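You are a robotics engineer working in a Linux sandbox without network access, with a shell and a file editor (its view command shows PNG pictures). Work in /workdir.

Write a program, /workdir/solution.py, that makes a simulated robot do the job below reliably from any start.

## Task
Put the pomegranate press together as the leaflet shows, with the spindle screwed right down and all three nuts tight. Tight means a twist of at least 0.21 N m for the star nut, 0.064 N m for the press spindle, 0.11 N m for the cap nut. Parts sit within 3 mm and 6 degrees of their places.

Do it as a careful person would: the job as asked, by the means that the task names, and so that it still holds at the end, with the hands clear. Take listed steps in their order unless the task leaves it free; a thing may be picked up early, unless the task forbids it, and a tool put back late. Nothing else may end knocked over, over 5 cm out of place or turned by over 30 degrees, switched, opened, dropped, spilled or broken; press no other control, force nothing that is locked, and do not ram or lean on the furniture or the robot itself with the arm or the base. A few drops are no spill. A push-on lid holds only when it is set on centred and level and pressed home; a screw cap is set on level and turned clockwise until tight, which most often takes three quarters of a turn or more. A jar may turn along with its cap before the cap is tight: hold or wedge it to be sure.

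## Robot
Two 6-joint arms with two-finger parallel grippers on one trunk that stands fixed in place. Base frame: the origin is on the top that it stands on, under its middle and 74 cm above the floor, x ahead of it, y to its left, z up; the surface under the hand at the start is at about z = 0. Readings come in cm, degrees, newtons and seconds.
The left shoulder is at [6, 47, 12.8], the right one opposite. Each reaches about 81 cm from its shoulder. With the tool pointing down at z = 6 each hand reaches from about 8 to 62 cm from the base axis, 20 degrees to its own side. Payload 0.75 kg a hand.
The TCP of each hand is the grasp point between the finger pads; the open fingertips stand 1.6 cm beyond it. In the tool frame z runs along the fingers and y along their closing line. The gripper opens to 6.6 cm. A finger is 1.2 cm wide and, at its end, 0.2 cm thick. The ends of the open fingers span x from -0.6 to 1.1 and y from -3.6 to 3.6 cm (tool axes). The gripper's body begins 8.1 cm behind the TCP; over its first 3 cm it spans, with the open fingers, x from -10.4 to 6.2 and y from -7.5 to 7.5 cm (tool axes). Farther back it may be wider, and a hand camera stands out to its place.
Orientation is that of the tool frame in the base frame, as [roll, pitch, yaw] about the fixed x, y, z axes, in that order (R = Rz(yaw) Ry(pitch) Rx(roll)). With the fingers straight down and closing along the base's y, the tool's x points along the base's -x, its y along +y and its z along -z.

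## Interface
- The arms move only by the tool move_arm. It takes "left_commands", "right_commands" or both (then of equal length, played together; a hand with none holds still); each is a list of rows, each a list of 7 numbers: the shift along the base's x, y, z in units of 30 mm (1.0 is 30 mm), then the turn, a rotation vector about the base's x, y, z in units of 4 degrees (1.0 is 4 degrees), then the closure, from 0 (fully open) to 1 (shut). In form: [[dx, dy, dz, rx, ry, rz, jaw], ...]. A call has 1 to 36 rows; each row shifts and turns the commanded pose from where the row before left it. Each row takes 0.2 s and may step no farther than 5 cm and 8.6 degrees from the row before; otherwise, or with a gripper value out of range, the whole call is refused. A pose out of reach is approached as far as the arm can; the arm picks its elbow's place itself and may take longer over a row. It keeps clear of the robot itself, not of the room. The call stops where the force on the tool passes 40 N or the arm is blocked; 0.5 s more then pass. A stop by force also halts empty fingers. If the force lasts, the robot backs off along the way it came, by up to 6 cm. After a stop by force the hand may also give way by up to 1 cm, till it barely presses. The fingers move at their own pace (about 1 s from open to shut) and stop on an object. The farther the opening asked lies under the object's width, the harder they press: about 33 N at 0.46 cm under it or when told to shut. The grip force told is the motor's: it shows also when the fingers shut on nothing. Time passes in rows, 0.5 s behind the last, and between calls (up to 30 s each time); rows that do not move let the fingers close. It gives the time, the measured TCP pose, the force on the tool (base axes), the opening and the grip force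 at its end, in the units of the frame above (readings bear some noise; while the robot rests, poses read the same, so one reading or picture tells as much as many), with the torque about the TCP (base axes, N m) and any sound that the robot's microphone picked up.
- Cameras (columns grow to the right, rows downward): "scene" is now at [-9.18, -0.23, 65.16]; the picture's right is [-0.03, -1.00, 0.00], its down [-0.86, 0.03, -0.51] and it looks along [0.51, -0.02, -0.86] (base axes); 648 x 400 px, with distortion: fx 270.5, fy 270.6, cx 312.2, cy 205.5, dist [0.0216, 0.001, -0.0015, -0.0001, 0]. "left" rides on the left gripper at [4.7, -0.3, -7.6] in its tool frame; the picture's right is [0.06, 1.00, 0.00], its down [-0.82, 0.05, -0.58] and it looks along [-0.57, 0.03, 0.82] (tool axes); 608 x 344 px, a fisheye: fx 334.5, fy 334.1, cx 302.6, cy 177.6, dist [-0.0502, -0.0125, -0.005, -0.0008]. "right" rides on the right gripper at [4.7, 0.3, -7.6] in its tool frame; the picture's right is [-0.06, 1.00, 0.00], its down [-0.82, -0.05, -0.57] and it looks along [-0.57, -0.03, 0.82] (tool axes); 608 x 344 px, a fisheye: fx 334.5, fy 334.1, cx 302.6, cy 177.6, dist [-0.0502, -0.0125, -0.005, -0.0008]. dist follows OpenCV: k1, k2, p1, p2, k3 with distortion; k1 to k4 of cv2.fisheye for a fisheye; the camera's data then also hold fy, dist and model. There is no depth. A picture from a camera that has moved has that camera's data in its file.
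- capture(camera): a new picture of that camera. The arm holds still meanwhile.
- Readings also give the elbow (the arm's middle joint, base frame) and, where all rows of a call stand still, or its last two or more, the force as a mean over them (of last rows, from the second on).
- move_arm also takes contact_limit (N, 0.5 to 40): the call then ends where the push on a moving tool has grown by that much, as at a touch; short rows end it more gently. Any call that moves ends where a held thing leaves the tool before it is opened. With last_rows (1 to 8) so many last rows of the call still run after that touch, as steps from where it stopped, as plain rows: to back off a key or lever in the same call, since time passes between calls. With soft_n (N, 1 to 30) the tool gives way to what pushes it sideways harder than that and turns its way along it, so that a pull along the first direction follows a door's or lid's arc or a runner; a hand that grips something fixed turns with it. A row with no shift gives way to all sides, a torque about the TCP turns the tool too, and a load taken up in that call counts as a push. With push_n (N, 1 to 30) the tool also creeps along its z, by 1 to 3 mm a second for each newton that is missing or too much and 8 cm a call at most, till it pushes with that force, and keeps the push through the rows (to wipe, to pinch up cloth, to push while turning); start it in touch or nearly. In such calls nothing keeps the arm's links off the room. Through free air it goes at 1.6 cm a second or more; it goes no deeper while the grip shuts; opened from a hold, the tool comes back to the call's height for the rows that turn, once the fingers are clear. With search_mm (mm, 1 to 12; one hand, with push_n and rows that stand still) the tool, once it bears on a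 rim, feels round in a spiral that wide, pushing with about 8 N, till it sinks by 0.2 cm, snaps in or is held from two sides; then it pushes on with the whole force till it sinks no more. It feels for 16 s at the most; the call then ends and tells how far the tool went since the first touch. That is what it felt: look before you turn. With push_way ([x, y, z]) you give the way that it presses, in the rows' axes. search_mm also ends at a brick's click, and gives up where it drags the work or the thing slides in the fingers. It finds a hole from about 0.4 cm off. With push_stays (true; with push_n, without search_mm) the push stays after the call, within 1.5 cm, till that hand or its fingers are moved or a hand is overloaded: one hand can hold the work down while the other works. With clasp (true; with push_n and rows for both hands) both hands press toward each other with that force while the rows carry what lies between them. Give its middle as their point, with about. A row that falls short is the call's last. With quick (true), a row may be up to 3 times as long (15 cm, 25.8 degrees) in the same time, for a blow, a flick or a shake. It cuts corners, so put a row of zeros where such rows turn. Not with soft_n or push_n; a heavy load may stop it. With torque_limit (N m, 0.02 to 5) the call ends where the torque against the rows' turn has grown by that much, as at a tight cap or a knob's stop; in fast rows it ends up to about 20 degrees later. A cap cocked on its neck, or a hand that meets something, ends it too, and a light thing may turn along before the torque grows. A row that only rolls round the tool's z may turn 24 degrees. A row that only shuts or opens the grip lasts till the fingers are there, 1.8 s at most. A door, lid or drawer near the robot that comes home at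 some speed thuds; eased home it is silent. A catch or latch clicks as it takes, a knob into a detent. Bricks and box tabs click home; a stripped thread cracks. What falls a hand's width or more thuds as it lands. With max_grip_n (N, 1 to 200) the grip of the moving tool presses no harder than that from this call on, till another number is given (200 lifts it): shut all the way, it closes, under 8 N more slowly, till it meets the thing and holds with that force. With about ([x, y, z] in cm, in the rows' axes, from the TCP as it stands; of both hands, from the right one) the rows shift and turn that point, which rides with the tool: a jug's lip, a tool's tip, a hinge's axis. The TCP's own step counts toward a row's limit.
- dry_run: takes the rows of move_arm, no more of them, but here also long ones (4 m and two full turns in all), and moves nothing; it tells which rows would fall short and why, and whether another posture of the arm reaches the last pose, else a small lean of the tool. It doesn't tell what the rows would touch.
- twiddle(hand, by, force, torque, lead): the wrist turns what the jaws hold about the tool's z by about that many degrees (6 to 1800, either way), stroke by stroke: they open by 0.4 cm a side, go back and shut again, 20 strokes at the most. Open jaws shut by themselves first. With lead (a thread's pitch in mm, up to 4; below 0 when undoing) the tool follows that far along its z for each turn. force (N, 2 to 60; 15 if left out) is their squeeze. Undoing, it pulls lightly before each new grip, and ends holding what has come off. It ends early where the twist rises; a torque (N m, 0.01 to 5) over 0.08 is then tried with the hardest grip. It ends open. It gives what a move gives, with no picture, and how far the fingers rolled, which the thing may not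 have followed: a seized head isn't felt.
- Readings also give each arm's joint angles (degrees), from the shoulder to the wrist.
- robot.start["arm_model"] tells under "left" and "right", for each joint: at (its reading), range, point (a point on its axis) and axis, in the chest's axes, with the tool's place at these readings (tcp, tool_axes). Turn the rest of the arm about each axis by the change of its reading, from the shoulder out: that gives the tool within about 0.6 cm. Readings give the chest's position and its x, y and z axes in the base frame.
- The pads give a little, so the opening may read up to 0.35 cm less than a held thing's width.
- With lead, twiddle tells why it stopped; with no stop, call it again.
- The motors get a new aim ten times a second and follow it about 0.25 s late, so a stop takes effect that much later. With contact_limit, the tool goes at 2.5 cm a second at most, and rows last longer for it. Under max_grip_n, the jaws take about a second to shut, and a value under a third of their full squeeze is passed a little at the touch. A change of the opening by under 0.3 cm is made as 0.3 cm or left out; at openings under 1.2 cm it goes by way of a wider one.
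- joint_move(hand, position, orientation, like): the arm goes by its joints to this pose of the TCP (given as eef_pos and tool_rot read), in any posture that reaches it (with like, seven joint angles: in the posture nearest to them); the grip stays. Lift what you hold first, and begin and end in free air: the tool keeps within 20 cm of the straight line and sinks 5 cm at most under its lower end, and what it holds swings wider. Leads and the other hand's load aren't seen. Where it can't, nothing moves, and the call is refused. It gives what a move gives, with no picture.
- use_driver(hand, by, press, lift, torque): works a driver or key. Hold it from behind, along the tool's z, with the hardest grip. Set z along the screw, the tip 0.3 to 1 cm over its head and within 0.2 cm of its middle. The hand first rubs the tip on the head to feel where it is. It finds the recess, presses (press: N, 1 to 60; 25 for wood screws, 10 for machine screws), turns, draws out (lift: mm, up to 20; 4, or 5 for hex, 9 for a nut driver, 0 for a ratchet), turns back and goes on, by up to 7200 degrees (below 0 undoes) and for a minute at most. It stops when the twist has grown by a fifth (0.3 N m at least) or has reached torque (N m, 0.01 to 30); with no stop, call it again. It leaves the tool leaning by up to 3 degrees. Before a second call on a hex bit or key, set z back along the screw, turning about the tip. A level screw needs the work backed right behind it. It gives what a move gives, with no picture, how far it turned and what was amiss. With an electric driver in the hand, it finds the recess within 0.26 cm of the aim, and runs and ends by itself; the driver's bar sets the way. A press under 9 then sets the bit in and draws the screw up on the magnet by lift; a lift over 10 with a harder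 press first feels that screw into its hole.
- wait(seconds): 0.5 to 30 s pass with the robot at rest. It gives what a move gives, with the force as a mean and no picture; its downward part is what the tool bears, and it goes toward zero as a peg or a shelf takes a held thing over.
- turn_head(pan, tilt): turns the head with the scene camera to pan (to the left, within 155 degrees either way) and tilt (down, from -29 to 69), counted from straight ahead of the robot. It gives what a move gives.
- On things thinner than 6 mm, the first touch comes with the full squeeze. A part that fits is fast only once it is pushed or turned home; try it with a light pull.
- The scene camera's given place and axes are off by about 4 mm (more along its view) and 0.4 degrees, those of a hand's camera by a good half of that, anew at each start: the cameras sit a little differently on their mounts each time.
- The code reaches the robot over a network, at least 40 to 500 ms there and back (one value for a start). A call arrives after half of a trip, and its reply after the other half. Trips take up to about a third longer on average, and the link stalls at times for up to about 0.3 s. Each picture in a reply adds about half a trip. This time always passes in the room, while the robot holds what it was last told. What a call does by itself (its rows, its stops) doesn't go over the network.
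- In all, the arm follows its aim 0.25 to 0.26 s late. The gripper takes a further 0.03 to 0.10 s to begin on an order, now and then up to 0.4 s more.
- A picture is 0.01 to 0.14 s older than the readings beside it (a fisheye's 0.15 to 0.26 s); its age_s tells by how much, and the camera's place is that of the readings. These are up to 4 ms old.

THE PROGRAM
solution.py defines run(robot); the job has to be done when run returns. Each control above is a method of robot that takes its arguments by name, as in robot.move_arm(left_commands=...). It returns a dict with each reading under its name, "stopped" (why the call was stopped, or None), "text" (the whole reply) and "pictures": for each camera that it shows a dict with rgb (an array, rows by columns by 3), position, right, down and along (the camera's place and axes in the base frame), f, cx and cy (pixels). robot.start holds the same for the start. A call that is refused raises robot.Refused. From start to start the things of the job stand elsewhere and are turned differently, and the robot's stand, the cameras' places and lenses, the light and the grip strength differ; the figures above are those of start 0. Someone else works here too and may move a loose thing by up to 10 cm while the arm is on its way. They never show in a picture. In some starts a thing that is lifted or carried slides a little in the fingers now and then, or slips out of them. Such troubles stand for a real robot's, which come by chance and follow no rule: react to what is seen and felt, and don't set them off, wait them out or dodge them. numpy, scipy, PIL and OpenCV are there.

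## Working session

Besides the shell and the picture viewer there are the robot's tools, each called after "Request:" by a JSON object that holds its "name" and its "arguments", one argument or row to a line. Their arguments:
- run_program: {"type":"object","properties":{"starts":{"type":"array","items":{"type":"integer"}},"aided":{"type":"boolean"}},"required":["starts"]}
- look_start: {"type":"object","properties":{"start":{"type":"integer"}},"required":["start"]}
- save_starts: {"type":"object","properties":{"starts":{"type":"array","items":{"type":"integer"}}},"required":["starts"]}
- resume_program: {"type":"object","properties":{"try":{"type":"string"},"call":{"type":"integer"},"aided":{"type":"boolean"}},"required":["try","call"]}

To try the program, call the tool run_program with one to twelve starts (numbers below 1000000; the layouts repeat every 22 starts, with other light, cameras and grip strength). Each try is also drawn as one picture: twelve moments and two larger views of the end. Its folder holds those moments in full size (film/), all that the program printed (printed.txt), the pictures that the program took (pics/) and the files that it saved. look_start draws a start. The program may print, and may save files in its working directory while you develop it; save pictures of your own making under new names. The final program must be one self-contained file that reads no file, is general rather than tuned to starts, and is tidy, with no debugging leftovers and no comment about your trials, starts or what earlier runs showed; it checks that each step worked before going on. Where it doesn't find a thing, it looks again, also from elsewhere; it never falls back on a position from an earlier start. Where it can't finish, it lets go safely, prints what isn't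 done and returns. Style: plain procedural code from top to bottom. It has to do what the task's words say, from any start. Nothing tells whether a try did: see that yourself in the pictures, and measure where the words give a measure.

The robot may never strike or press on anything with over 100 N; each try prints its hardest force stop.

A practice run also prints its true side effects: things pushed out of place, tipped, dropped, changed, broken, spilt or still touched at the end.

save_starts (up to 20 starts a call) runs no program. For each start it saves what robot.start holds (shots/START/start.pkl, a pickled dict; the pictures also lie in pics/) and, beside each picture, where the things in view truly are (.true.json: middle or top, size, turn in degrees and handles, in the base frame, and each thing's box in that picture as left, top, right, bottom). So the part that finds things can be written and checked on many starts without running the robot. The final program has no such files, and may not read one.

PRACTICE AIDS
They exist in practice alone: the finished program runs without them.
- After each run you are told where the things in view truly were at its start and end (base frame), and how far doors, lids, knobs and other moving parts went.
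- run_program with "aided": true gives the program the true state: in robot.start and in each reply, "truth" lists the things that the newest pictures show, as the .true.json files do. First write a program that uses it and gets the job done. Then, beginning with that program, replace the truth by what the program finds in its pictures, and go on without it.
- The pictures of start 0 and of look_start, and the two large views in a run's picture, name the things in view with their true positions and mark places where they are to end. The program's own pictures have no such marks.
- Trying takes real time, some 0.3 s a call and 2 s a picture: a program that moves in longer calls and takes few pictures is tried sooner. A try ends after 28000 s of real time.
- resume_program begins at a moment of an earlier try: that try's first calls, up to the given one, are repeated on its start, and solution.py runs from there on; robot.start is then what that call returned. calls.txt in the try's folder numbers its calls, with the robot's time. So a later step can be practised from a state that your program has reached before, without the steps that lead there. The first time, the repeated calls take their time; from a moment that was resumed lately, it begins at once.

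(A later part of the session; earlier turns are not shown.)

```bash
cd /workdir && cat src/g_move.py src/h_look.py
```

```text
from f_room import *
# ---------------------------------------------------------------- moving the arms

FULL_GAP = 6.6
JOINT_PLAY = np.array([0.1, 1.0, 0.4, 0.13, 0.18, 0.16])
BEARS_WEIGHT = np.array([0, 1, 1, 0, 0, 0])
MISS_WEIGHTS = np.array([1, 1, 0.3, 0.02, 0.02, 0.1])


class Trouble(Exception):
    """A step did not work; the job goes on by trying it afresh."""


def new_arm(start, side):
    T = read_pose(start, side)
    told = inv(T) @ camera_pose(start["pictures"][side])
    return Record(side=side, q=inverse(side, T), aim=T, aim_known=False, jaw=0.0, gap=start[side + "_finger_gap"],
                  errors=np.zeros(12), told_mount=told, mount=told, calibrated=False, sag=np.array([0, 0.8, 0.3, 0, 0, 0]),
                  play=JOINT_PLAY.copy(), load=None, load_gap=0.0, hand=frame(T))


def command(job, name, **arguments):
    """Calls the robot and takes over its readings."""
    try:
        job.reply = getattr(job.robot, name)(**arguments)
    except job.robot.Refused as refusal:
        raise Trouble(f"{name} was refused: {refusal}")
    for side, arm in job.arms.items():
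        q = inverse(side, read_pose(job.reply, side))
        arm.q = arm.q if q is None else q
        arm.gap = job.reply[side + "_finger_gap"]
        arm.hand.T = hand_pose(arm)
    for arm in job.arms.values():
        if arm.load is not None and (arm.gap < 0.5 * arm.load_gap or "left the tool" in (job.reply["stopped"] or "")):
            thing, arm.load = arm.load, None
            thing.T, thing.parent, thing.seen = flat(*world(thing)[:2, 3]), None, False
            lose_aim(arm)
            raise Trouble(f"{thing.name} slipped out of the fingers")
    return job.reply


def lose_aim(arm):
    """The robot has chosen its commanded pose itself; it lies near the pose that was reached."""
    arm.aim, arm.aim_known = forward(arm.side, arm.q - np.maximum(arm.sag - arm.play, 0) * BEARS_WEIGHT), False


def regain_aim(job, arm):
    """Gives the arm a known commanded pose again. Only in free air."""
    aim = forward(arm.side, np.clip(arm.q - arm.sag * BEARS_WEIGHT, JOINT_LOW, JOINT_HIGH))
    angles = Rotation.from_matrix(aim[:3, :3]).as_euler("xyz", degrees=True)
    try:
        command(job, "joint_move", hand=arm.side, position=aim[:3, 3].tolist(), orientation=angles.tolist(),
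                like=job.reply[arm.side + "_joint angles"])
    except Trouble:
        return
    arm.aim, arm.aim_known, arm.sag = aim, True, arm.sag * BEARS_WEIGHT


def play(job, arm, rows, **options):
    """False if the robot stopped or fell short."""
    for k in range(0, len(rows), 36):
        reply = command(job, "move_arm", **{arm.side + "_commands": rows[k:k + 36]}, **options)
        if reply["stopped"] or "short" in reply["text"]:
            lose_aim(arm)
            return False
    return True


def send(job, arm, poses, **options):
    """Plays these commanded poses."""
    rows = []
    for T in poses:
        shift, turn = (T - arm.aim)[:3, 3], rotvec(T @ inv(arm.aim))
        parts = int(max(norm(shift) / 4.8, norm(turn) / 8.3)) + 1
        rows += [[*map(float, np.r_[shift / 3, turn / 4] / parts), float(arm.jaw)]] * parts
        arm.aim = T
    return play(job, arm, rows, **options)


def roll(job, arm, degrees, rate=23.0, **options):
    """Turns the tool about its own axis, by so many degrees a row at the most. Above zero screws in."""
    count = int(abs(degrees) / (rate if arm.aim_known else min(rate, 8.3))) + 1
    row = [0.0, 0.0, 0.0, *map(float, arm.aim[:3, 2] * degrees / count / 4), float(arm.jaw)]
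    arm.aim = arm.aim @ spin(degrees)
    return play(job, arm, [row] * count, **options)


def follow(job, arm, path, free=True, **options):
    """Drives through the motor angles, aiming beyond them by what each joint's friction holds back."""
    ways = [np.zeros(6)]
    for step in np.diff([arm.q] + path, axis=0):
        ways.append(np.clip(ways[-1] + step / 0.04, -1, 1))
    aims = [q - arm.sag + way * arm.play for q, way in zip([arm.q] + path, [ways[1], *ways[1:]])]
    aims += [aims[-1]] * 2 + [path[-1] - arm.sag] * free
    done = send(job, arm, [forward(arm.side, q) for q in aims], **options)
    if done and free:
        surprise = (arm.q - path[-1]) * (np.abs(ways[-1]) == 1)
        arm.sag += surprise * np.maximum(0.6 * BEARS_WEIGHT, 0.1 if arm.aim_known else 0.5)
        arm.play = np.clip(arm.play - surprise * ways[-1] * (0.05 + 0.15 * BEARS_WEIGHT), 0.4 * JOINT_PLAY, 2.5 * JOINT_PLAY)
    return done


def relax(job, arm):
    """Aims at the middle of the joints' play, so that the arm neither presses nor creeps."""
    send(job, arm, [forward(arm.side, arm.q - arm.sag)])


def miss(arm, goal, point=(0, 0, 0), q=None):
    now = true_pose(arm, arm.q if q is None else q)
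    return np.r_[apply(goal, point) - apply(now, point), rotvec(goal @ inv(now))]


def fine_step(arm, goal, point):
    """The turns of the shoulder and the wrist that bring a point of the tool to its place nearby.

    The friction of the waist and the elbow would throw the point sideways, so they rest."""
    fine, step = [1, 3, 4, 5], np.zeros(6)
    for _ in range(2):
        error = miss(arm, goal, point, arm.q + step)
        J = np.array([error - miss(arm, goal, point, arm.q + step + np.eye(6)[j] * 0.1) for j in fine]) / 0.1
        step[fine] += np.linalg.lstsq(J.T * MISS_WEIGHTS[:, None], error * MISS_WEIGHTS, rcond=0.02)[0]
    return step


def settle(job, arm, goal, point=(0, 0, 0), tolerance=0.05):
    """Brings a point of the tool to its place."""
    for attempt in range(7):
        error = miss(arm, goal, point)
        if norm(error * MISS_WEIGHTS) < tolerance * max(1, 0.35 * attempt):
            return True
        if norm(error[:2]) > 0.3 or abs(error[2]) > 0.6 or norm(error[3:5]) > 0.8:
            q = motor_angles(arm, goal)
        else:
            step = fine_step(arm, goal, point)
            q = arm.q + np.clip(step, -1, 1) * (np.abs(step) > (0, 0.1, 0, 0.05, 0.05, 0.15))
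        if q is None or not follow(job, arm, [q]):
            break
    return False


def slide(job, arm, goal, step=1.0, **options):
    """A straight move of the tool."""
    path = line_path(arm, hand_pose(arm), goal, step)
    if path is None:
        raise Trouble("a straight move is out of reach")
    return follow(job, arm, path, **options)


def travel(job, arm, goal, ignore=()):
    """A move through free air, round whatever is in the way."""
    for _ in range(3):
        room = surroundings(job, arm, ignore)
        drifted = not arm.aim_known or norm(arm.sag * (1 - BEARS_WEIGHT)) > 0.3
        if drifted and clearance(room, hand_pose(arm)) > 2.0:
            regain_aim(job, arm)
        margins = (1.8, 0.9) if arm.calibrated else (3.5, 2.5)
        path = plan(arm, room, goal, margins[0]) or plan(arm, room, goal, margins[1])
        if path is None:
            break
        if follow(job, arm, path):
            return
    raise Trouble("no free way to a pose")


def approach(job, arm, goal, ignore=()):
    """A straight move where that is free, else one round what is in the way."""
    room, path = surroundings(job, arm, ignore), line_path(arm, hand_pose(arm), goal)
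    if path is not None and all(clearance(room, true_pose(arm, q)) > 0.4 for q in path):
        follow(job, arm, path)
    else:
        travel(job, arm, goal, ignore)


def rise(job, arm, height):
    """Lifts the tool straight up, as far as it reaches."""
    goal = raised(hand_pose(arm), height)
    while line_path(arm, hand_pose(arm), goal) is None and miss(arm, goal)[2] > 0.5:
        goal = raised(goal, -0.3)
    for _ in range(3):
        slide(job, arm, goal, 0.6)
        if miss(arm, goal)[2] < 0.4:
            break


def park(job, arm):
    sign = np.sign(SHOULDER[arm.side][1])
    goal = tool_pose((27, 54 * sign, 27), 18 * sign)
    if norm(miss(arm, goal)[:3]) > 3:
        travel(job, arm, goal)


def set_gap(job, arm, gap, force=200):
    arm.jaw = float(np.clip(1 - gap / FULL_GAP, 0, 1))
    for _ in range(4):
        before = arm.gap
        send(job, arm, [arm.aim] * 2, max_grip_n=force)
        if abs(arm.gap - gap) < 0.12 or abs(arm.gap - before) < 0.03:
            break
from g_move import *
from scipy.optimize import least_squares
# ---------------------------------------------------------------- measuring with the hand cameras

FINGER_OUTLINE = np.array([(-3.3, 0.88, -7.2), (-0.1, 0, 1.66), (0.9, 0, 1.7), (0.85, 0.25, 1.62), (1.76, 2.15, -2.85),
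                           (2.54, 2.0, -4.29), (2.54, 2.6, -4.29), (3.2, 3.0, -5.6), (2.0, 5.0, -8.1), (0, 3, -9.5)])


def finger_shape(sign):
    shape = new_shape()
    for a, b, count in (((1.0, -0.009, 1.699), (-0.133, -0.02, 1.686), 6), ((-0.133, -0.02, 1.686), (-2.572, 0.661, -5), 24),
                        ((0.881, 0.323, 1.5), (1.682, 2.027, -2.5), 20), ((2.559, 1.6, -4.332), (2.559, 2.2, -4.332), 4)):
        add_line(shape, np.multiply(a, (1, sign, 1)), np.multiply(b, (1, sign, 1)), count)
    return shape


def finger_mask(lens, mount, gap):
    mask = np.zeros(lens.size[::-1], np.uint8)
    outline = np.linspace(FINGER_OUTLINE, np.roll(FINGER_OUTLINE, -1, 0), 8, endpoint=False, axis=1).reshape(-1, 3)
    for sign in (-1, 1):
        pixels = project(lens, apply(inv(mount), (outline + (0, gap / 2, 0)) * (1, sign, 1)))
        cv2.fillPoly(mask, [np.round(pixels * 8).astype(np.int32)], 1, shift=3)
    return cv2.dilate(mask, np.ones((5, 5), np.uint8)).astype(np.float32)


def hand_view(job, arm):
    picture = job.robot.capture(camera=arm.side)["pictures"][arm.side]
    q = inverse(arm.side, camera_pose(picture) @ inv(arm.told_mount))
    arm.q = arm.q if q is None else q
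    arm.hand.T = hand_pose(arm)
    view = make_view(picture, frame(arm.hand.T @ arm.mount))
    view.mask = finger_mask(view.lens, arm.mount, arm.gap)
    return view


def looking_at(arm, point, distance, azimuth, lean=0.0, bank=0.0):
    """The tool pose that shows the point between the fingers."""
    T = tool_pose((0, 0, 0), azimuth, lean) @ pose(R=rot((bank, 0, 0)))
    return shifted(T, point - apply(T @ arm.mount, (0, 0, distance)))


def bring_camera(job, arm, point, distance, like):
    """Travels to a free pose, turned much like the given one, from which the hand's camera shows the point."""
    room, across = surroundings(job, arm), unit(np.cross(point - SHOULDER[arm.side], UP))
    changes = itertools.product((0, -30, 30, -70, 70, -120, 120, 180), (0, 12, -12, 25, -25, 40), (0, 3, 7, 12))
    for turn, lean, farther in sorted(changes, key=lambda change: np.abs(change) @ (0.1, 0.25, 0.7)):
        T = pose(R=rot(across * lean)) @ spin(turn) @ like
        T = shifted(T, point - apply(T @ arm.mount, (0, -1.5, distance + farther)))
        if within_limits(motor_angles(arm, T), 2) and tilt_of(T @ arm.mount) > 115 and clearance(room, T, 2) > 2 and plan(arm, room, T):
            return travel(job, arm, T)
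    raise Trouble("the camera can't be brought over a place")


def calibrate_mount(job, arm):
    """Finds where the camera really sits from the edges of the fingers at several openings."""
    camera = frame(arm.told_mount, (0.17, 0.17, 0.3, 0.17, 0.17, 0.17))
    sights = []
    for gap in (3.0, 4.8, FULL_GAP):
        set_gap(job, arm, gap)
        relax(job, arm)
        view = make_view(job.robot.capture(camera=arm.side)["pictures"][arm.side], camera)
        sights.append((view, [frame(pose((0, sign * arm.gap / 2, 0)), shape=finger_shape(sign)) for sign in (-1, 1)], []))
    fit(sights, (25, 14, 8, 4, 2))
    arm.mount = camera.T


def shift_scores(view, edges, reach):
    """For each shift of the edges in the picture, how well they then lie on edges that run the same way."""
    if not hasattr(view, "slopes"):
        clear = 1 if view.mask is None else 1 - view.mask[..., None]
        soft = 10 * view.light ** (0.5 / GAMMA)
        view.slopes = [cv2.Sobel(soft, -1, dx, 1 - dx) / 8 * clear for dx in (1, 0)]
    gx, gy = (cv2.copyMakeBorder(g, *[reach] * 4, cv2.BORDER_CONSTANT) for g in view.slopes)
    some = slice(None, None, len(edges.index) // 130 + 1)
    scores = []
    for (x, y), (a, b) in zip(np.round(edges.pixels[some]).astype(int), edges.normals[some]):
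        X, Y = (g[y:y + 2 * reach + 1, x:x + 2 * reach + 1] for g in (gx, gy))
        strength = np.maximum(norm(X * a + Y * b) - norm(X * b - Y * a), 0)
        scores.append(strength / (strength + 6))
    return cv2.GaussianBlur(np.mean(scores, 0), (0, 0), 1.2)


def search(view, body, bodies, solids, radius, turns=(0,)):
    """Moves the frame that carries the bodies to where their edges match best, and refines it. Gives the match."""
    start, camera = body.T, world(view.camera)
    guesses = []
    for turn in turns:
        body.T = start @ spin(turn)
        found = [visible_edges(view, other, bodies + solids) for other in bodies]
        edges = Record(**{key: np.concatenate([getattr(e, key) for e in found]) for key in ("index", "pixels", "normals")})
        if len(edges.index) < 10:
            continue
        middle = np.vstack([apply(world(e.body), e.points) for e in found]).mean(0)
        reach = int(min(radius * view.lens.f[0] / norm(middle - camera[:3, 3]), 60)) + 2
        scores = shift_scores(view, edges, reach)
        rows, columns = np.nonzero(scores == cv2.dilate(scores, np.ones((5, 5))))
        for k in np.argsort(-scores[rows, columns])[:3]:
            ray = camera[:3, :3] @ pixel_rays(view.lens, pixels_of(view, middle) + (columns[k] - reach, rows[k] - reach))[0]
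            sight = middle - camera[:3, 3]
            shift = ray * (sight[2] / ray[2] if unit(sight)[2] < -0.5 else norm(sight)) - sight
            above = np.eye(4) if body.parent is None else world(body.parent)
            guesses.append((scores[rows[k], columns[k]], inv(above) @ shifted(world(body), shift)))
    guesses.sort(key=lambda guess: -guess[0])
    best = 0.0, start, None
    for score, T in guesses[:4]:
        if score > 0.7 * guesses[0][0]:
            body.T = T
            fit([(view, bodies, solids)], (6, 3, 2))
            best = max(best, (agreement(view, bodies, solids), body.T, body.covariance), key=lambda found: found[0])
    _, body.T, body.covariance = best
    return best[0]


def solve_errors(arm, mark, sightings):
    """Joint offsets and gains, and the mark's place, that explain all sightings of it. Gives each one's misfit."""
    first = mark.T

    def misfits(x):
        arm.errors, mark.T = x[:12], first @ flat(x[12], x[13], 0, x[14])
        return np.array([weight @ as_six(inv(true_pose(arm, q) @ seen) @ mark.T) for q, seen, weight in sightings])

    spread = np.r_[0.7, 0.7, 0.7, 2, 2.5, 4, np.full(6, 0.8), 1, 1, 3]
    x = least_squares(lambda x: np.r_[misfits(x).ravel(), x / spread], np.zeros(15), loss="soft_l1", f_scale=1.5).x
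    return norm(misfits(x))


def calibrate_arm(job, arm, mark, count):
    """Looks at a thing from well spread postures to learn how the tool's true pose differs from the read one."""
    set_gap(job, arm, FULL_GAP)
    room = surroundings(job, arm)
    large = mark.kind == "base"
    centre = apply(mark.T, (0, -2, 4) if large else (0, 0, 1))
    toward = bearing(centre - SHOULDER[arm.side])
    poses = [looking_at(arm, centre, distance, toward + azimuth, lean, bank) for distance in ((26, 32) if large else (21, 26))
             for azimuth in range(-120, 121, 30) for lean in (-10, 10, 30, 45) for bank in (-12, 12)]
    poses = [(motor_angles(arm, T), T) for T in poses]
    poses = [(q, T) for q, T in poses if within_limits(q, 4) and abs(q[3]) < 50 and clearance(room, T, 3) > 4]
    sightings, visited = [], [arm.q]
    for _ in range(2 * count):
        if not poses or len(sightings) >= count:
            break
        spread = [min(norm((q - v) * (2, 2, 1, 2, 1, 0.5)) for v in visited) for q, _ in poses]
        q, T = poses.pop(int(np.argmax(spread)))
        try:
            travel(job, arm, T)
        except Trouble:
            continue
        visited.append(q)
        view = hand_view(job, arm)
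        mark.T = flat(*mark.T[:2, 3], 0, yaw_of(mark.T))
        seen = frame(mark.T, (2, 2, 1, 3, 3, 6), shape=mark.shape)
        carried = [frame(thing.T, parent=seen, shape=thing.shape) for thing in job.things.values() if thing.parent is mark]
        first = len(sightings) < 2
        if search(view, seen, [seen] + carried, [], 4.5 if first else 2, range(-12, 13, 4) if first else (-2, 2)) > 0.3:
            doubt = 2 * seen.covariance + np.diag(np.square([0.1, 0.1, 0.1, 0.25, 0.25, 0.35]))
            sightings.append((arm.q, inv(arm.hand.T) @ seen.T, np.linalg.cholesky(np.linalg.inv(doubt)).T))
            misfits = solve_errors(arm, mark, sightings)
    if len(sightings) < 3 or np.median(misfits) > 5:
        raise Trouble(f"the {mark.kind} was not seen well enough to calibrate the {arm.side} arm")
    arm.calibrated = True
    print('  calibrated', arm.side, misfits, arm.errors)  #DBG
```

```bash
cd /workdir && cat src/i_find.py src/l_move.py
```

```text
from h_look import *
from scipy.ndimage import binary_fill_holes, maximum_filter
# ---------------------------------------------------------------- finding things on the table

CELL = 0.3
TABLE = np.stack(np.meshgrid(np.arange(-4, 74, CELL), np.arange(-75, 52, CELL), [0.0], indexing="ij"), -1)[:, :, 0]


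def look(colour, level, turns=(0,), rest=np.eye(4), least=0.19, perch=0.0):
    """colour: (low, high) of brightness, redness and yellowness against the table's; level: the height of the outline;
    rest: how it lies; least: the score that counts as a find; perch: the height of things that it may lie on."""
    return Record(low=np.array(colour[0]), high=np.array(colour[1]), level=level, turns=turns, rest=rest, least=least,
                  perch=perch)


RED = (-1.6, 0.3, -0.5), (0.3, 1.4, -0.1)
STEEL = (-1.2, -0.25, -0.35), (0.7, -0.08, -0.12)
PALE = (-0.5, -0.25, -0.35), (0.7, -0.06, -0.08)
SHINY = (-1.2, -0.25, -0.4), (1.0, -0.05, -0.08)
WHITE = (0.12, -0.25, -0.35), (0.9, -0.08, -0.12)
DARK = (-1.8, -0.25, -0.4), (-0.45, -0.04, -0.08)
BROWN = (-1.3, 0.06, -0.08), (-0.45, 0.25, 0.15)
SHADED = (-1.1, -0.08, -0.12), (-0.4, 0.05, 0.1)
GOLD = (-1.2, -0.05, 0.22), (0.7, 0.4, 2.0)
WOOD = (-0.5, -0.04, -0.06), (0.4, 0.05, 0.12)
ALL_ROUND = range(0, 360, 15)
LYING_SPINDLE = pose((0, 0, 1.3)) @ nod(90) @ pose((0, 0, -5))
LOOKS = {
    "base": look(RED, 1.3, ALL_ROUND),
    "leaflet": look(PALE, 0, (-4, 4), least=0.1),
    "rack": look(BROWN, 0.8, ALL_ROUND),
    "bar": look(RED, 1.3, range(0, 180, 10)),
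    "pan": look(STEEL, 0.8, ALL_ROUND),
    "grip": look(RED, 1.0),
    "basket": look(SHADED, 5.5),
    "disc": look(WHITE, 1.0),
    "plunger": look(DARK, 0.45),
    "catcher": look(STEEL, 2.0),
    "cup": look(PALE, 4.0),
    "star": look(DARK, 1.2),
    "cap": look(GOLD, 0.9),
    "spindle": look(SHINY, 1.3, ALL_ROUND, LYING_SPINDLE, least=0.12, perch=0.9),
    "washer": look(GOLD, 0.2, perch=1.5),
    "tube": look(SHINY, 0.8, range(0, 180, 15), pose((0, 0, 0.8)) @ nod(90) @ pose((0, 0, -4.55))),
}
LARGE = ("base", "leaflet", "rack", "bar", "pan")
ANY_TURN = {"star": (-20, 0, 20), "grip": range(-40, 41, 10), "spindle": (-30, 0, 30)}


def tints(view):
    """Brightness, redness and yellowness of each pixel, as logarithms and against those of the wooden table."""
    if not hasattr(view, "tints"):
        r, g, b = np.moveaxis(np.log(view.light) / GAMMA, -1, 0)
        raw = np.stack([g, r - g, g - b], -1)
        pixels = pixels_of(view, TABLE[::3, ::3])
        some = sample(raw, pixels[in_picture(view.lens, pixels)])
        wood = some[np.all(np.abs(some - (4.9, 0.23, 0.35)) < (0.7, 0.11, 0.14), axis=1)]
        wood = wood[wood[:, 0] > np.median(wood[:, 0]) - 0.25] if len(wood) else np.array([(4.9, 0.23, 0.35)])
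        view.tints = (raw - np.median(wood, 0)).astype(np.float32)
        for _ in range(2):
            bare = likeness(view, *WOOD)[::4, ::4, None]
            drift = cv2.GaussianBlur(view.tints[::4, ::4] * bare, (0, 0), 6) / (cv2.GaussianBlur(bare, (0, 0), 6)[..., None] + 0.05)
            view.tints -= cv2.resize(drift, tuple(view.lens.size))
    return view.tints


def likeness(view, low, high):
    """From 0 to 1, how well each pixel lies within these tints."""
    beyond = np.maximum(np.maximum(low - tints(view), tints(view) - high), 0) / (0.12, 0.04, 0.05)
    return np.exp(-0.5 * (beyond ** 2).sum(-1)).astype(np.float32)


def shows(view, pixels):
    return in_picture(view.lens, pixels, 0) & (True if view.mask is None else sample(view.mask, pixels) < 0.5)


def from_above(view, image, level):
    """An image of this view as seen from above at one height."""
    pixels = pixels_of(view, TABLE + UP * level)
    return sample(image, pixels) * shows(view, pixels)


def on_floor(view, pixels):
    """The points of the table's plane that these pixels show."""
    camera = world(view.camera)
    rays = pixel_rays(view.lens, pixels) @ camera[:3, :3].T
    return (camera[:3, 3] + rays * camera[2, 3] / np.maximum(-rays[:, 2:], 0.01)).reshape(pixels.shape[:-1] + (3,))


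def table_edge(view):
    """Where the wooden table ends on the right."""
    wood = from_above(view, likeness(view, *WOOD), 0)[(TABLE[:, 0, 0] > 26) & (TABLE[:, 0, 0] < 66)]
    return float(TABLE[0, np.argmax(wood.mean(0) > 0.4), 1])


def middle_of(shape, T):
    corners = apply(T, shape.corners)
    return (corners.max(0) + corners.min(0)) / 2


def outline_filter(shape, T):
    """Weights that reward a colour within the shape's outline from above and punish it just outside."""
    half = int(norm(apply(T, shape.corners)[:, :2]).max() / CELL) + 6
    x, y = np.mgrid[-half:half + 1, -half:half + 1] * CELL
    eye, back = UP * 900, inv(T)
    rays = (np.stack([x, y, 0 * x], -1).reshape(-1, 3) - eye) @ T[:3, :3]
    inside = binary_fill_holes(first_hit(shape, apply(back, eye), rays).reshape(x.shape) < 9)
    around = maximum_filter(inside, 9) & ~maximum_filter(inside, 3)
    return (inside / inside.sum() - 0.8 * around / around.sum()).astype(np.float32)


def coloured_places(view, kind, spec, hidden, edge):
    """Poses at which the view has a patch with the colour and the outline of this kind of thing, the best first."""
    like, open_ = likeness(view, spec.low, spec.high), 1 - hidden.astype(np.float32)
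    guessed = cv2.GaussianBlur(like * open_, (0, 0), 2) / (cv2.GaussianBlur(open_, (0, 0), 2) + 0.05)
    image = from_above(view, np.where(hidden, guessed, like), spec.level)
    weights = outline_filter(SHAPES[kind], spec.rest)
    centre, size = ((len(weights) - 1) / 2,) * 2, weights.shape
    scores = np.array([cv2.filter2D(image, -1, cv2.warpAffine(weights, cv2.getRotationMatrix2D(centre, turn, 1), size),
                                    borderType=cv2.BORDER_CONSTANT) for turn in spec.turns])
    on_table = (TABLE[..., 1] > edge - 1) & (TABLE[..., 0] < WALL - 4)
    peaks = np.argwhere((scores == maximum_filter(scores, (3, 11, 11), mode="wrap")) & (scores > 0.15) & on_table)
    peaks = sorted(map(tuple, peaks), key=lambda peak: -scores[peak])[:40]
    return [flat(*TABLE[i, j], spec.turns[k]) @ spec.rest for k, i, j in peaks]


def match_on_table(view, thing, T, solids, radius, turns=(0,)):
    """Slides and turns a thing from the pose T till it fits the view. Gives the match and the pose."""
    turn = 0 if thing.kind in ROUND and tilt_of(T) < 20 else 10
    spot = frame(pose(middle_of(thing.shape, T)), (radius, radius, 0.1, 0.3, 0.3, turn))
    body = frame(inv(spot.T) @ T, parent=spot, shape=thing.shape)
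    body.name = thing.name  #DBG
    return search(view, spot, [body], solids, radius, turns), world(body)


def silhouette(view, solids, pixels):
    """How far off the solids are met behind these pixels; inf where none is."""
    camera = world(view.camera)
    rays, depth = pixel_rays(view.lens, pixels) @ camera[:3, :3].T, np.full(len(pixels), np.inf)
    for solid in solids:
        back = inv(world(solid))
        depth = np.minimum(depth, first_hit(solid.shape, apply(back, camera[:3, 3]), rays @ back[:3, :3].T))
    return depth


def hidden_by(view, solids):
    """The pixels that show these solids."""
    pixels = np.stack(np.meshgrid(*(np.arange(0.5, size, 2) for size in view.lens.size)), -1)
    met = silhouette(view, solids, pixels.reshape(-1, 2)).reshape(pixels.shape[:2]) < np.inf
    return np.kron(met, np.ones((2, 2), bool))


def colour_match(view, kind, T, solids, edge):
    """From 0 to 1, how well a thing at T has its own colour within its outline and bare table around it.

    A standing tube mirrors its surroundings and has no colour of its own."""
    if kind == "tube" and tilt_of(T) < 20:
        return 0.9
    corners = pixels_of(view, apply(T, SHAPES[kind].corners))
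    low, high = corners.min(0), corners.max(0)
    step = max(0.7, np.sqrt(np.prod(high - low)) / 40)
    grid = np.stack(np.meshgrid(*(np.arange(a - 7 * step, b + 7 * step, step) for a, b in zip(low, high))), -1)
    own, others = (silhouette(view, bodies, grid.reshape(-1, 2)).reshape(grid.shape[:2])
                   for bodies in ([frame(T, shape=SHAPES[kind])], solids))
    inside, shown = binary_fill_holes(own < np.inf), shows(view, grid)
    around = maximum_filter(inside, 13) & ~maximum_filter(inside, 5) & shown & (others == np.inf)
    around &= on_floor(view, grid)[..., 1] > edge + 1
    seen = inside & shown & (others >= own)
    coloured = sample(likeness(view, LOOKS[kind].low, LOOKS[kind].high), grid)[seen].sum() / max(seen.sum(), 0.5 * inside.sum(), 1)
    bare = (sample(likeness(view, *WOOD), grid)[around].sum() + 8) / (around.sum() + 10)
    return float(coloured * bare)


def is_loose(thing):
    return thing.parent is None


def height_under(T, shape, others):
    """The height of the other things at the middle of a shape at T."""
    x, y, _ = middle_of(shape, T)
    return max([top for other in others for px, py, radius, top in posts_of(other) if np.hypot(x - px, y - py) < radius] + [0])


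def sightings(job, view, thing, solids, hidden):
    """Where the view may show the thing, as (score, pose), the likeliest first."""
    spec, rack, found = LOOKS[thing.kind], job.things["rack"], []
    poses = [(T, height_under(T, thing.shape, solids)) for T in coloured_places(view, thing.kind, spec, hidden, job.edge)]
    poses = [raised(T, height) for T, height in poses if height <= spec.perch][:7]
    racked = [rack.T @ pose(place) for place in RACK_PLACES.get(thing.kind, []) if rack.seen]
    poses += [T for T in racked if not height_under(T, thing.shape, [other for other in solids if other is not rack])]
    turns = (-5, 5) if len(spec.turns) > 1 else ANY_TURN.get(thing.kind, (0,))
    for T in poses:
        match, T = match_on_table(view, thing, T, solids, 9 if thing.kind == "leaflet" else 1.2, turns)
        if not any(norm((T[:3, 3] - place)[:2]) < 1.2 for place in thing.not_at):
            home = rack if thing.kind in RACK_PLACES else job.things["base"]
            far = norm(T[:3, 3] - home.T[:3, 3]) / 65 * (home.seen and thing.kind not in LARGE)
            found.append((match * colour_match(view, thing.kind, T, solids, job.edge) / (1 + 2 * far ** 4), T))
    return sorted(found, key=lambda sighting: -sighting[0])


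def stock_rack(job):
    """Puts the tubes and washers that have not left the rack on their places there."""
    rack = job.things["rack"]
    for kind in ("tube", "washer"):
        for number, place in enumerate(RACK_PLACES[kind], 1):
            thing = job.things[f"{kind} {number}"]
            if thing.racked:
                thing.T, thing.seen = rack.T @ pose(place), rack.seen


def note_place(thing, T):
    """Takes over where a thing is seen, unless it still lies where it was measured from close by."""
    if not (thing.seen and thing.measured and norm((T - thing.T)[:2, 3]) < 1.2):
        thing.T, thing.seen, thing.measured = T, True, False


def assign(job, view, things):
    """Gives each of these things the sighting that suits all of them best, if there is one."""
    solids = [other for other in job.things.values() if other.seen and not any(other is thing for thing in things)]
    hidden = hidden_by(view, solids)
    seen = {thing.kind: sightings(job, view, thing, solids, hidden) for thing in things}
    places, options = [], {}
    for row, thing in enumerate(things):
        spec = LOOKS[thing.kind]
        for score, T in seen[thing.kind][::-1]:
            ray = unit(np.r_[middle_of(thing.shape, T)[:2], spec.level] - world(view.camera)[:3, 3])
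            column = next((k for k, place in enumerate(places) if norm(place - ray) < 0.028), len(places))
            places[column:column + 1] = [ray]
            if score > spec.least:
                options[row, column] = score * (1.5 if thing.seen and norm((T - thing.T)[:2, 3]) < 2 else 1), T
    job.scores = {things[r].name: round(s, 2) for (r, c), (s, _) in sorted(options.items(), key=lambda o: o[1][0])}  #DBG
    worth = np.zeros((len(things), len(places) + len(things)))
    for key, (score, _) in options.items():
        worth[key] = score
    for key in zip(*linear_sum_assignment(-worth)):
        if key in options:
            note_place(things[key[0]], options[key][1])


def map_clutter(job, view):
    """Posts over all that is neither bare table nor a known thing, as high as the head's view allows it to be."""
    known = [thing for thing in job.things.values() if thing.seen]
    known += [frame(pose((x, y, 0)), shape=turned([(r + 1, 0), (r + 1, min(top, 20)), (0, min(top, 20))], []))
              for x, y, r, top in ROBOT_POSTS]
    strange = (likeness(view, *WOOD) < 0.1) & ~maximum_filter(binary_fill_holes(hidden_by(view, known)), 9)
    strange = cv2.morphologyEx(strange.astype(np.float32), cv2.MORPH_OPEN, np.ones((3, 3)))
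    ground = lattice((0, 70), (job.edge + 3, 58), (0, 0), 1.5)
    filled = np.array([sample(strange, pixels_of(view, ground + UP * z)) > 0.4 for z in range(27)])
    heights = np.cumprod(filled, axis=0).sum(0)
    job.clutter = [(x, y, 1.1, top if top > 24 else min(top + 1, 9)) for (x, y, _), top in zip(ground, heights) if top]
    job.clutter += [(x, job.edge - 17, 6, 14) for x in range(14, 75, 6)]


def head_view(job, pan=0):
    command(job, "turn_head", pan=pan, tilt=56)
    picture = job.robot.capture(camera="scene")["pictures"]["scene"]
    return make_view(picture, frame(shifted(camera_pose(picture), job.head_shift)))


def follow_base(job, view, radius, turns):
    """Finds the base, with the parts on it, near its last place. Gives the match."""
    base = job.things["base"]
    base.prior, base.sigma = base.T, np.array([radius, radius, 0.1, 0.3, 0.3, 10])
    match = search(view, base, with_parts(job, base), [], radius, turns)
    base.T, base.sigma = flat(*base.T[:2, 3], 0, yaw_of(base.T)), np.zeros(6)
    return match


def survey(job, view):
    """Finds what is on the table in a picture of the head's camera."""
    solids, job.edge = [], table_edge(view)
    for kind in LARGE:
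        thing = job.things[kind]
        if kind == "base" and thing.seen:
            follow_base(job, view, 11, range(-24, 25, 6))
        elif is_loose(thing) and not (kind == "leaflet" and thing.seen):
            for score, T in sightings(job, view, thing, solids, hidden_by(view, solids))[:1]:
                if score > LOOKS[kind].least:
                    note_place(thing, T)
        if is_loose(thing) and thing.seen:
            solids += with_parts(job, thing)
    stock_rack(job)
    assign(job, view, [thing for thing in job.things.values()
                       if is_loose(thing) and not thing.racked and thing.kind not in LARGE + ("spindle",)])
    map_clutter(job, view)


def sweep(job, things, count):
    """Looks for things with the right hand's camera, first round the places where they are likeliest."""
    arm = job.arms["right"]
    spots = list(lattice((6, 58), (job.edge + 8, 8), (0, 0), 14))
    spots += [thing.T[:3, 3] * (1, 1, 0) for thing in things if not thing.seen and thing.T[0, 3] < WALL]
    for _ in range(count):
        lost = [thing for thing in things if not thing.seen]
        if not lost or not spots:
            break
        likeliest = lost[0].T[:3, 3] if lost[0].T[0, 3] < WALL else job.things["rack"].T[:3, 3] + (3, 8, 0)
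        spot = spots.pop(int(np.argmin(norm(np.array(spots) - likeliest))))
        try:
            bring_camera(job, arm, spot, 27, tool_pose(spot, bearing(spot - SHOULDER[arm.side]), -15))
        except Trouble:
            continue
        assign(job, hand_view(job, arm), lost)
        print('  sweep', [thing.name for thing in lost], job.scores)  #DBG
from k_put import *
# ---------------------------------------------------------------- moving things on the table


def free_places(job, things, places, margin):
    """Those of the places (moves of the things) that keep this far from all else, with the room that is left."""
    others = [other for other in job.things.values() if other.seen and not any(other is thing for thing in things)
              and not any(other is arm.load for arm in job.arms.values())]
    posts = np.array(ROBOT_POSTS + job.clutter + [post for other in others for post in posts_of(other)])
    own = np.array([post for thing in things for post in posts_of(thing)])
    found = []
    for move in places:
        xy = apply(move, own[:, :3] * (1, 1, 0))[:, :2]
        gap = (norm(xy[:, None] - posts[:, :2]) - posts[:, 2] - own[:, 2:3]).min()
        gap = min(gap, (xy[:, 1] - own[:, 2]).min() - job.edge)
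        if gap > margin:
            found.append((gap, move))
    return found


def table_places(job, thing, arms):
    """Free places on the table for the part, those that suit these arms best first."""
    rest = LOOKS[thing.kind].rest if thing.lying else np.eye(4)
    model = frame(rest, shape=thing.shape)
    turns = range(0, 360, 30) if thing.lying or is_keyed(thing) else (0,)
    moves = [flat(x, y, 0, turn) for x in np.arange(10, 46, 1.5) for y in np.arange(-48, 19, 1.5) for turn in turns]
    strain = lambda T: max(abs(norm((T[:3, 3] - SHOULDER[arm.side])[:2]) - 36) - 3 * (arm.side == "left") for arm in arms)
    thing.seen = False
    places = free_places(job, [model], [move for move in moves if strain(move) < 30], 1.0)
    thing.seen = True
    places = [move @ rest for gap, move in sorted(places, key=lambda place: strain(place[1]) - 2.5 * min(place[0], 4))]
    return places[:12] + places[12:300:7]


def put_choice(job, arm, thing, grasp, place):
    """The best way to stand the part at a place with this grasp: (ease, the part's pose)."""
    room = surroundings(job, arm, [thing], thing.spec.opening, load=False)
    poses = [place @ spin(turn) for turn in range(0, 360, 360 if is_keyed(thing) else 15 if thing.lying else 30)]
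    return best_of([(ease(arm, room, [raised(T @ grasp, h) for h in (0, 3, 7)]), T) for T in poses])


def choose_handover(job, giver, thing, spec):
    """A pose for the giver to take the part, and a place on the table from which the right arm can put it on."""
    taker = job.arms["right"]
    leans = (90, -90, 70, -70, 110, -110, 130, -130, 50, -50) if thing.lying else (0, 10, 20, -10, 30, -20, 40, -30)
    picks = [(*best_of(pick_choices(job, giver, thing, spec, grasp_pose(spec, grip, lean), thing.T)), rank)
             for rank, lean in enumerate(leans) for grip in spec.grips]
    picks = sorted([(score * 0.9 ** rank, T) for score, T, rank in picks if score > 0], key=lambda pick: -pick[0])[:12]
    choices = []
    for place in table_places(job, thing, [giver, taker]) if picks else []:
        ways = [(min(score, put), T, there) for score, T in picks
                for put, there in [put_choice(job, giver, thing, inv(thing.T) @ T, place)]]
        score, T, there = best_of(ways)
        if score > 0:
            choices.append((min(score, choose_grasp(job, taker, thing, there)[0]), (spec, T, there)))
            if choices[-1][0] > 2.2 - 0.05 * len(choices):
                break
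    return best_of(choices)


def set_down(job, arm, place):
    """Stands the held part on the table at this pose and lets go of it."""
    thing = arm.load
    travel(job, arm, raised(place @ inv(in_hand(arm)), 4))
    measure_held(job, arm, hand_view(job, arm), 0.6)
    goal = place @ inv(in_hand(arm))
    settle(job, arm, raised(goal, 1.2), tolerance=0.3)
    slide(job, arm, raised(goal, -0.35), 0.3, free=False)
    relax(job, arm)
    thing.T, thing.parent, arm.load = shifted(place, (world(thing) - place)[:3, 3] * (1, 1, 0)), None, None
    set_gap(job, arm, thing.spec.opening)
    rise(job, arm, 3)


def base_strain(T):
    """By how much a base at T is too far off for the right arm to screw its parts on."""
    away = norm(apply(T, [(RODS[0], 0, 0), (RODS[1], 0, 0), (0, 0, 0)])[:, :2] - SHOULDER["right"][:2])
    return (away - (51.5, 51.5, 48.5)).max()


def choose_drag(job, arm):
    """A pose for the tool on a rod, and a move that brings the base within easy reach."""
    base = job.things["base"]
    centre, spec = pose(base.T[:3, 3]), PARTS["tube"]
    moves = [centre @ flat(x, y, 0, turn) @ inv(centre) for x, y, _ in lattice((-10, 4), (-10, 4), (0, 0), 1) for turn in range(-20, 21, 10)]
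    moves = [move for move in moves if base_strain(move @ base.T) < -0.7]
    cost = lambda move: norm(apply(move, base.T[:3, 3]) - base.T[:3, 3]) + abs(yaw_of(move)) / 4
    moves = sorted(free_places(job, with_parts(job, base), moves, 0.0), key=lambda place: cost(place[1]) - 2 * min(place[0], 2.5))
    room, far = surroundings(job, arm, gap=2.6), surroundings(job, arm, with_parts(job, base), 2.6)
    rod = min(RODS, key=lambda x: norm(apply(base.T, (x, 0, 0)) - SHOULDER[arm.side]))
    for _, move in moves[:5]:
        poses = [(base.T @ grasp_pose(spec, (rod, 0, z, azimuth), lean), z)
                 for z, lean in ((9.5, 35), (9.5, -35), (11, 20), (13, 0)) for azimuth in range(0, 360, 15)]
        pull = unit(apply(move, apply(base.T, (rod, 0, 0))) - apply(base.T, (rod, 0, 0)))
        choices = [(min(ease(arm, room, [raised(T, h) for h in (0, 4, 22 - z)]), ease(arm, far, [move @ T])), T, z) for T, z in poses]
        _, T = best_of([(score + abs(T[:3, 1] @ pull) - 0.2 * z, T) for score, T, z in choices if score > 0])
        if T is not None:
            return T, move
    raise Trouble("the base can't be brought within reach")


def draw_base_near(job, arm):
    """Slides the base by one of its rods where it stands too far off."""
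    base = job.things["base"]
    for _ in range(3):
        if base_strain(base.T) < 0:
            return
        T, move = choose_drag(job, arm)
        grasp = inv(base.T) @ T
        set_gap(job, arm, 2.6)
        travel(job, arm, raised(T, 22 - T[2, 3]))
        measure_base(job, arm, hand_view(job, arm), 0.7)
        T = base.T @ grasp
        slide(job, arm, T, 0.6)
        settle(job, arm, T, tolerance=0.15)
        set_gap(job, arm, 0)
        slide(job, arm, move @ T, 0.2)
        set_gap(job, arm, 2.6)
        base.T = hand_pose(arm) @ inv(grasp)
        rise(job, arm, 22 - T[2, 3])
        print('  dragged', as_six(move @ T @ inv(grasp))[[0, 1, 5]], end=' ')  #DBG
        match = follow_base(job, hand_view(job, arm), 2.5, range(-20, 21, 4))
        print(round(match, 2), as_six(base.T)[[0, 1, 5]], base_strain(base.T))  #DBG
        if match < 0.25:
            raise Trouble("the base is not where it was drawn")
```

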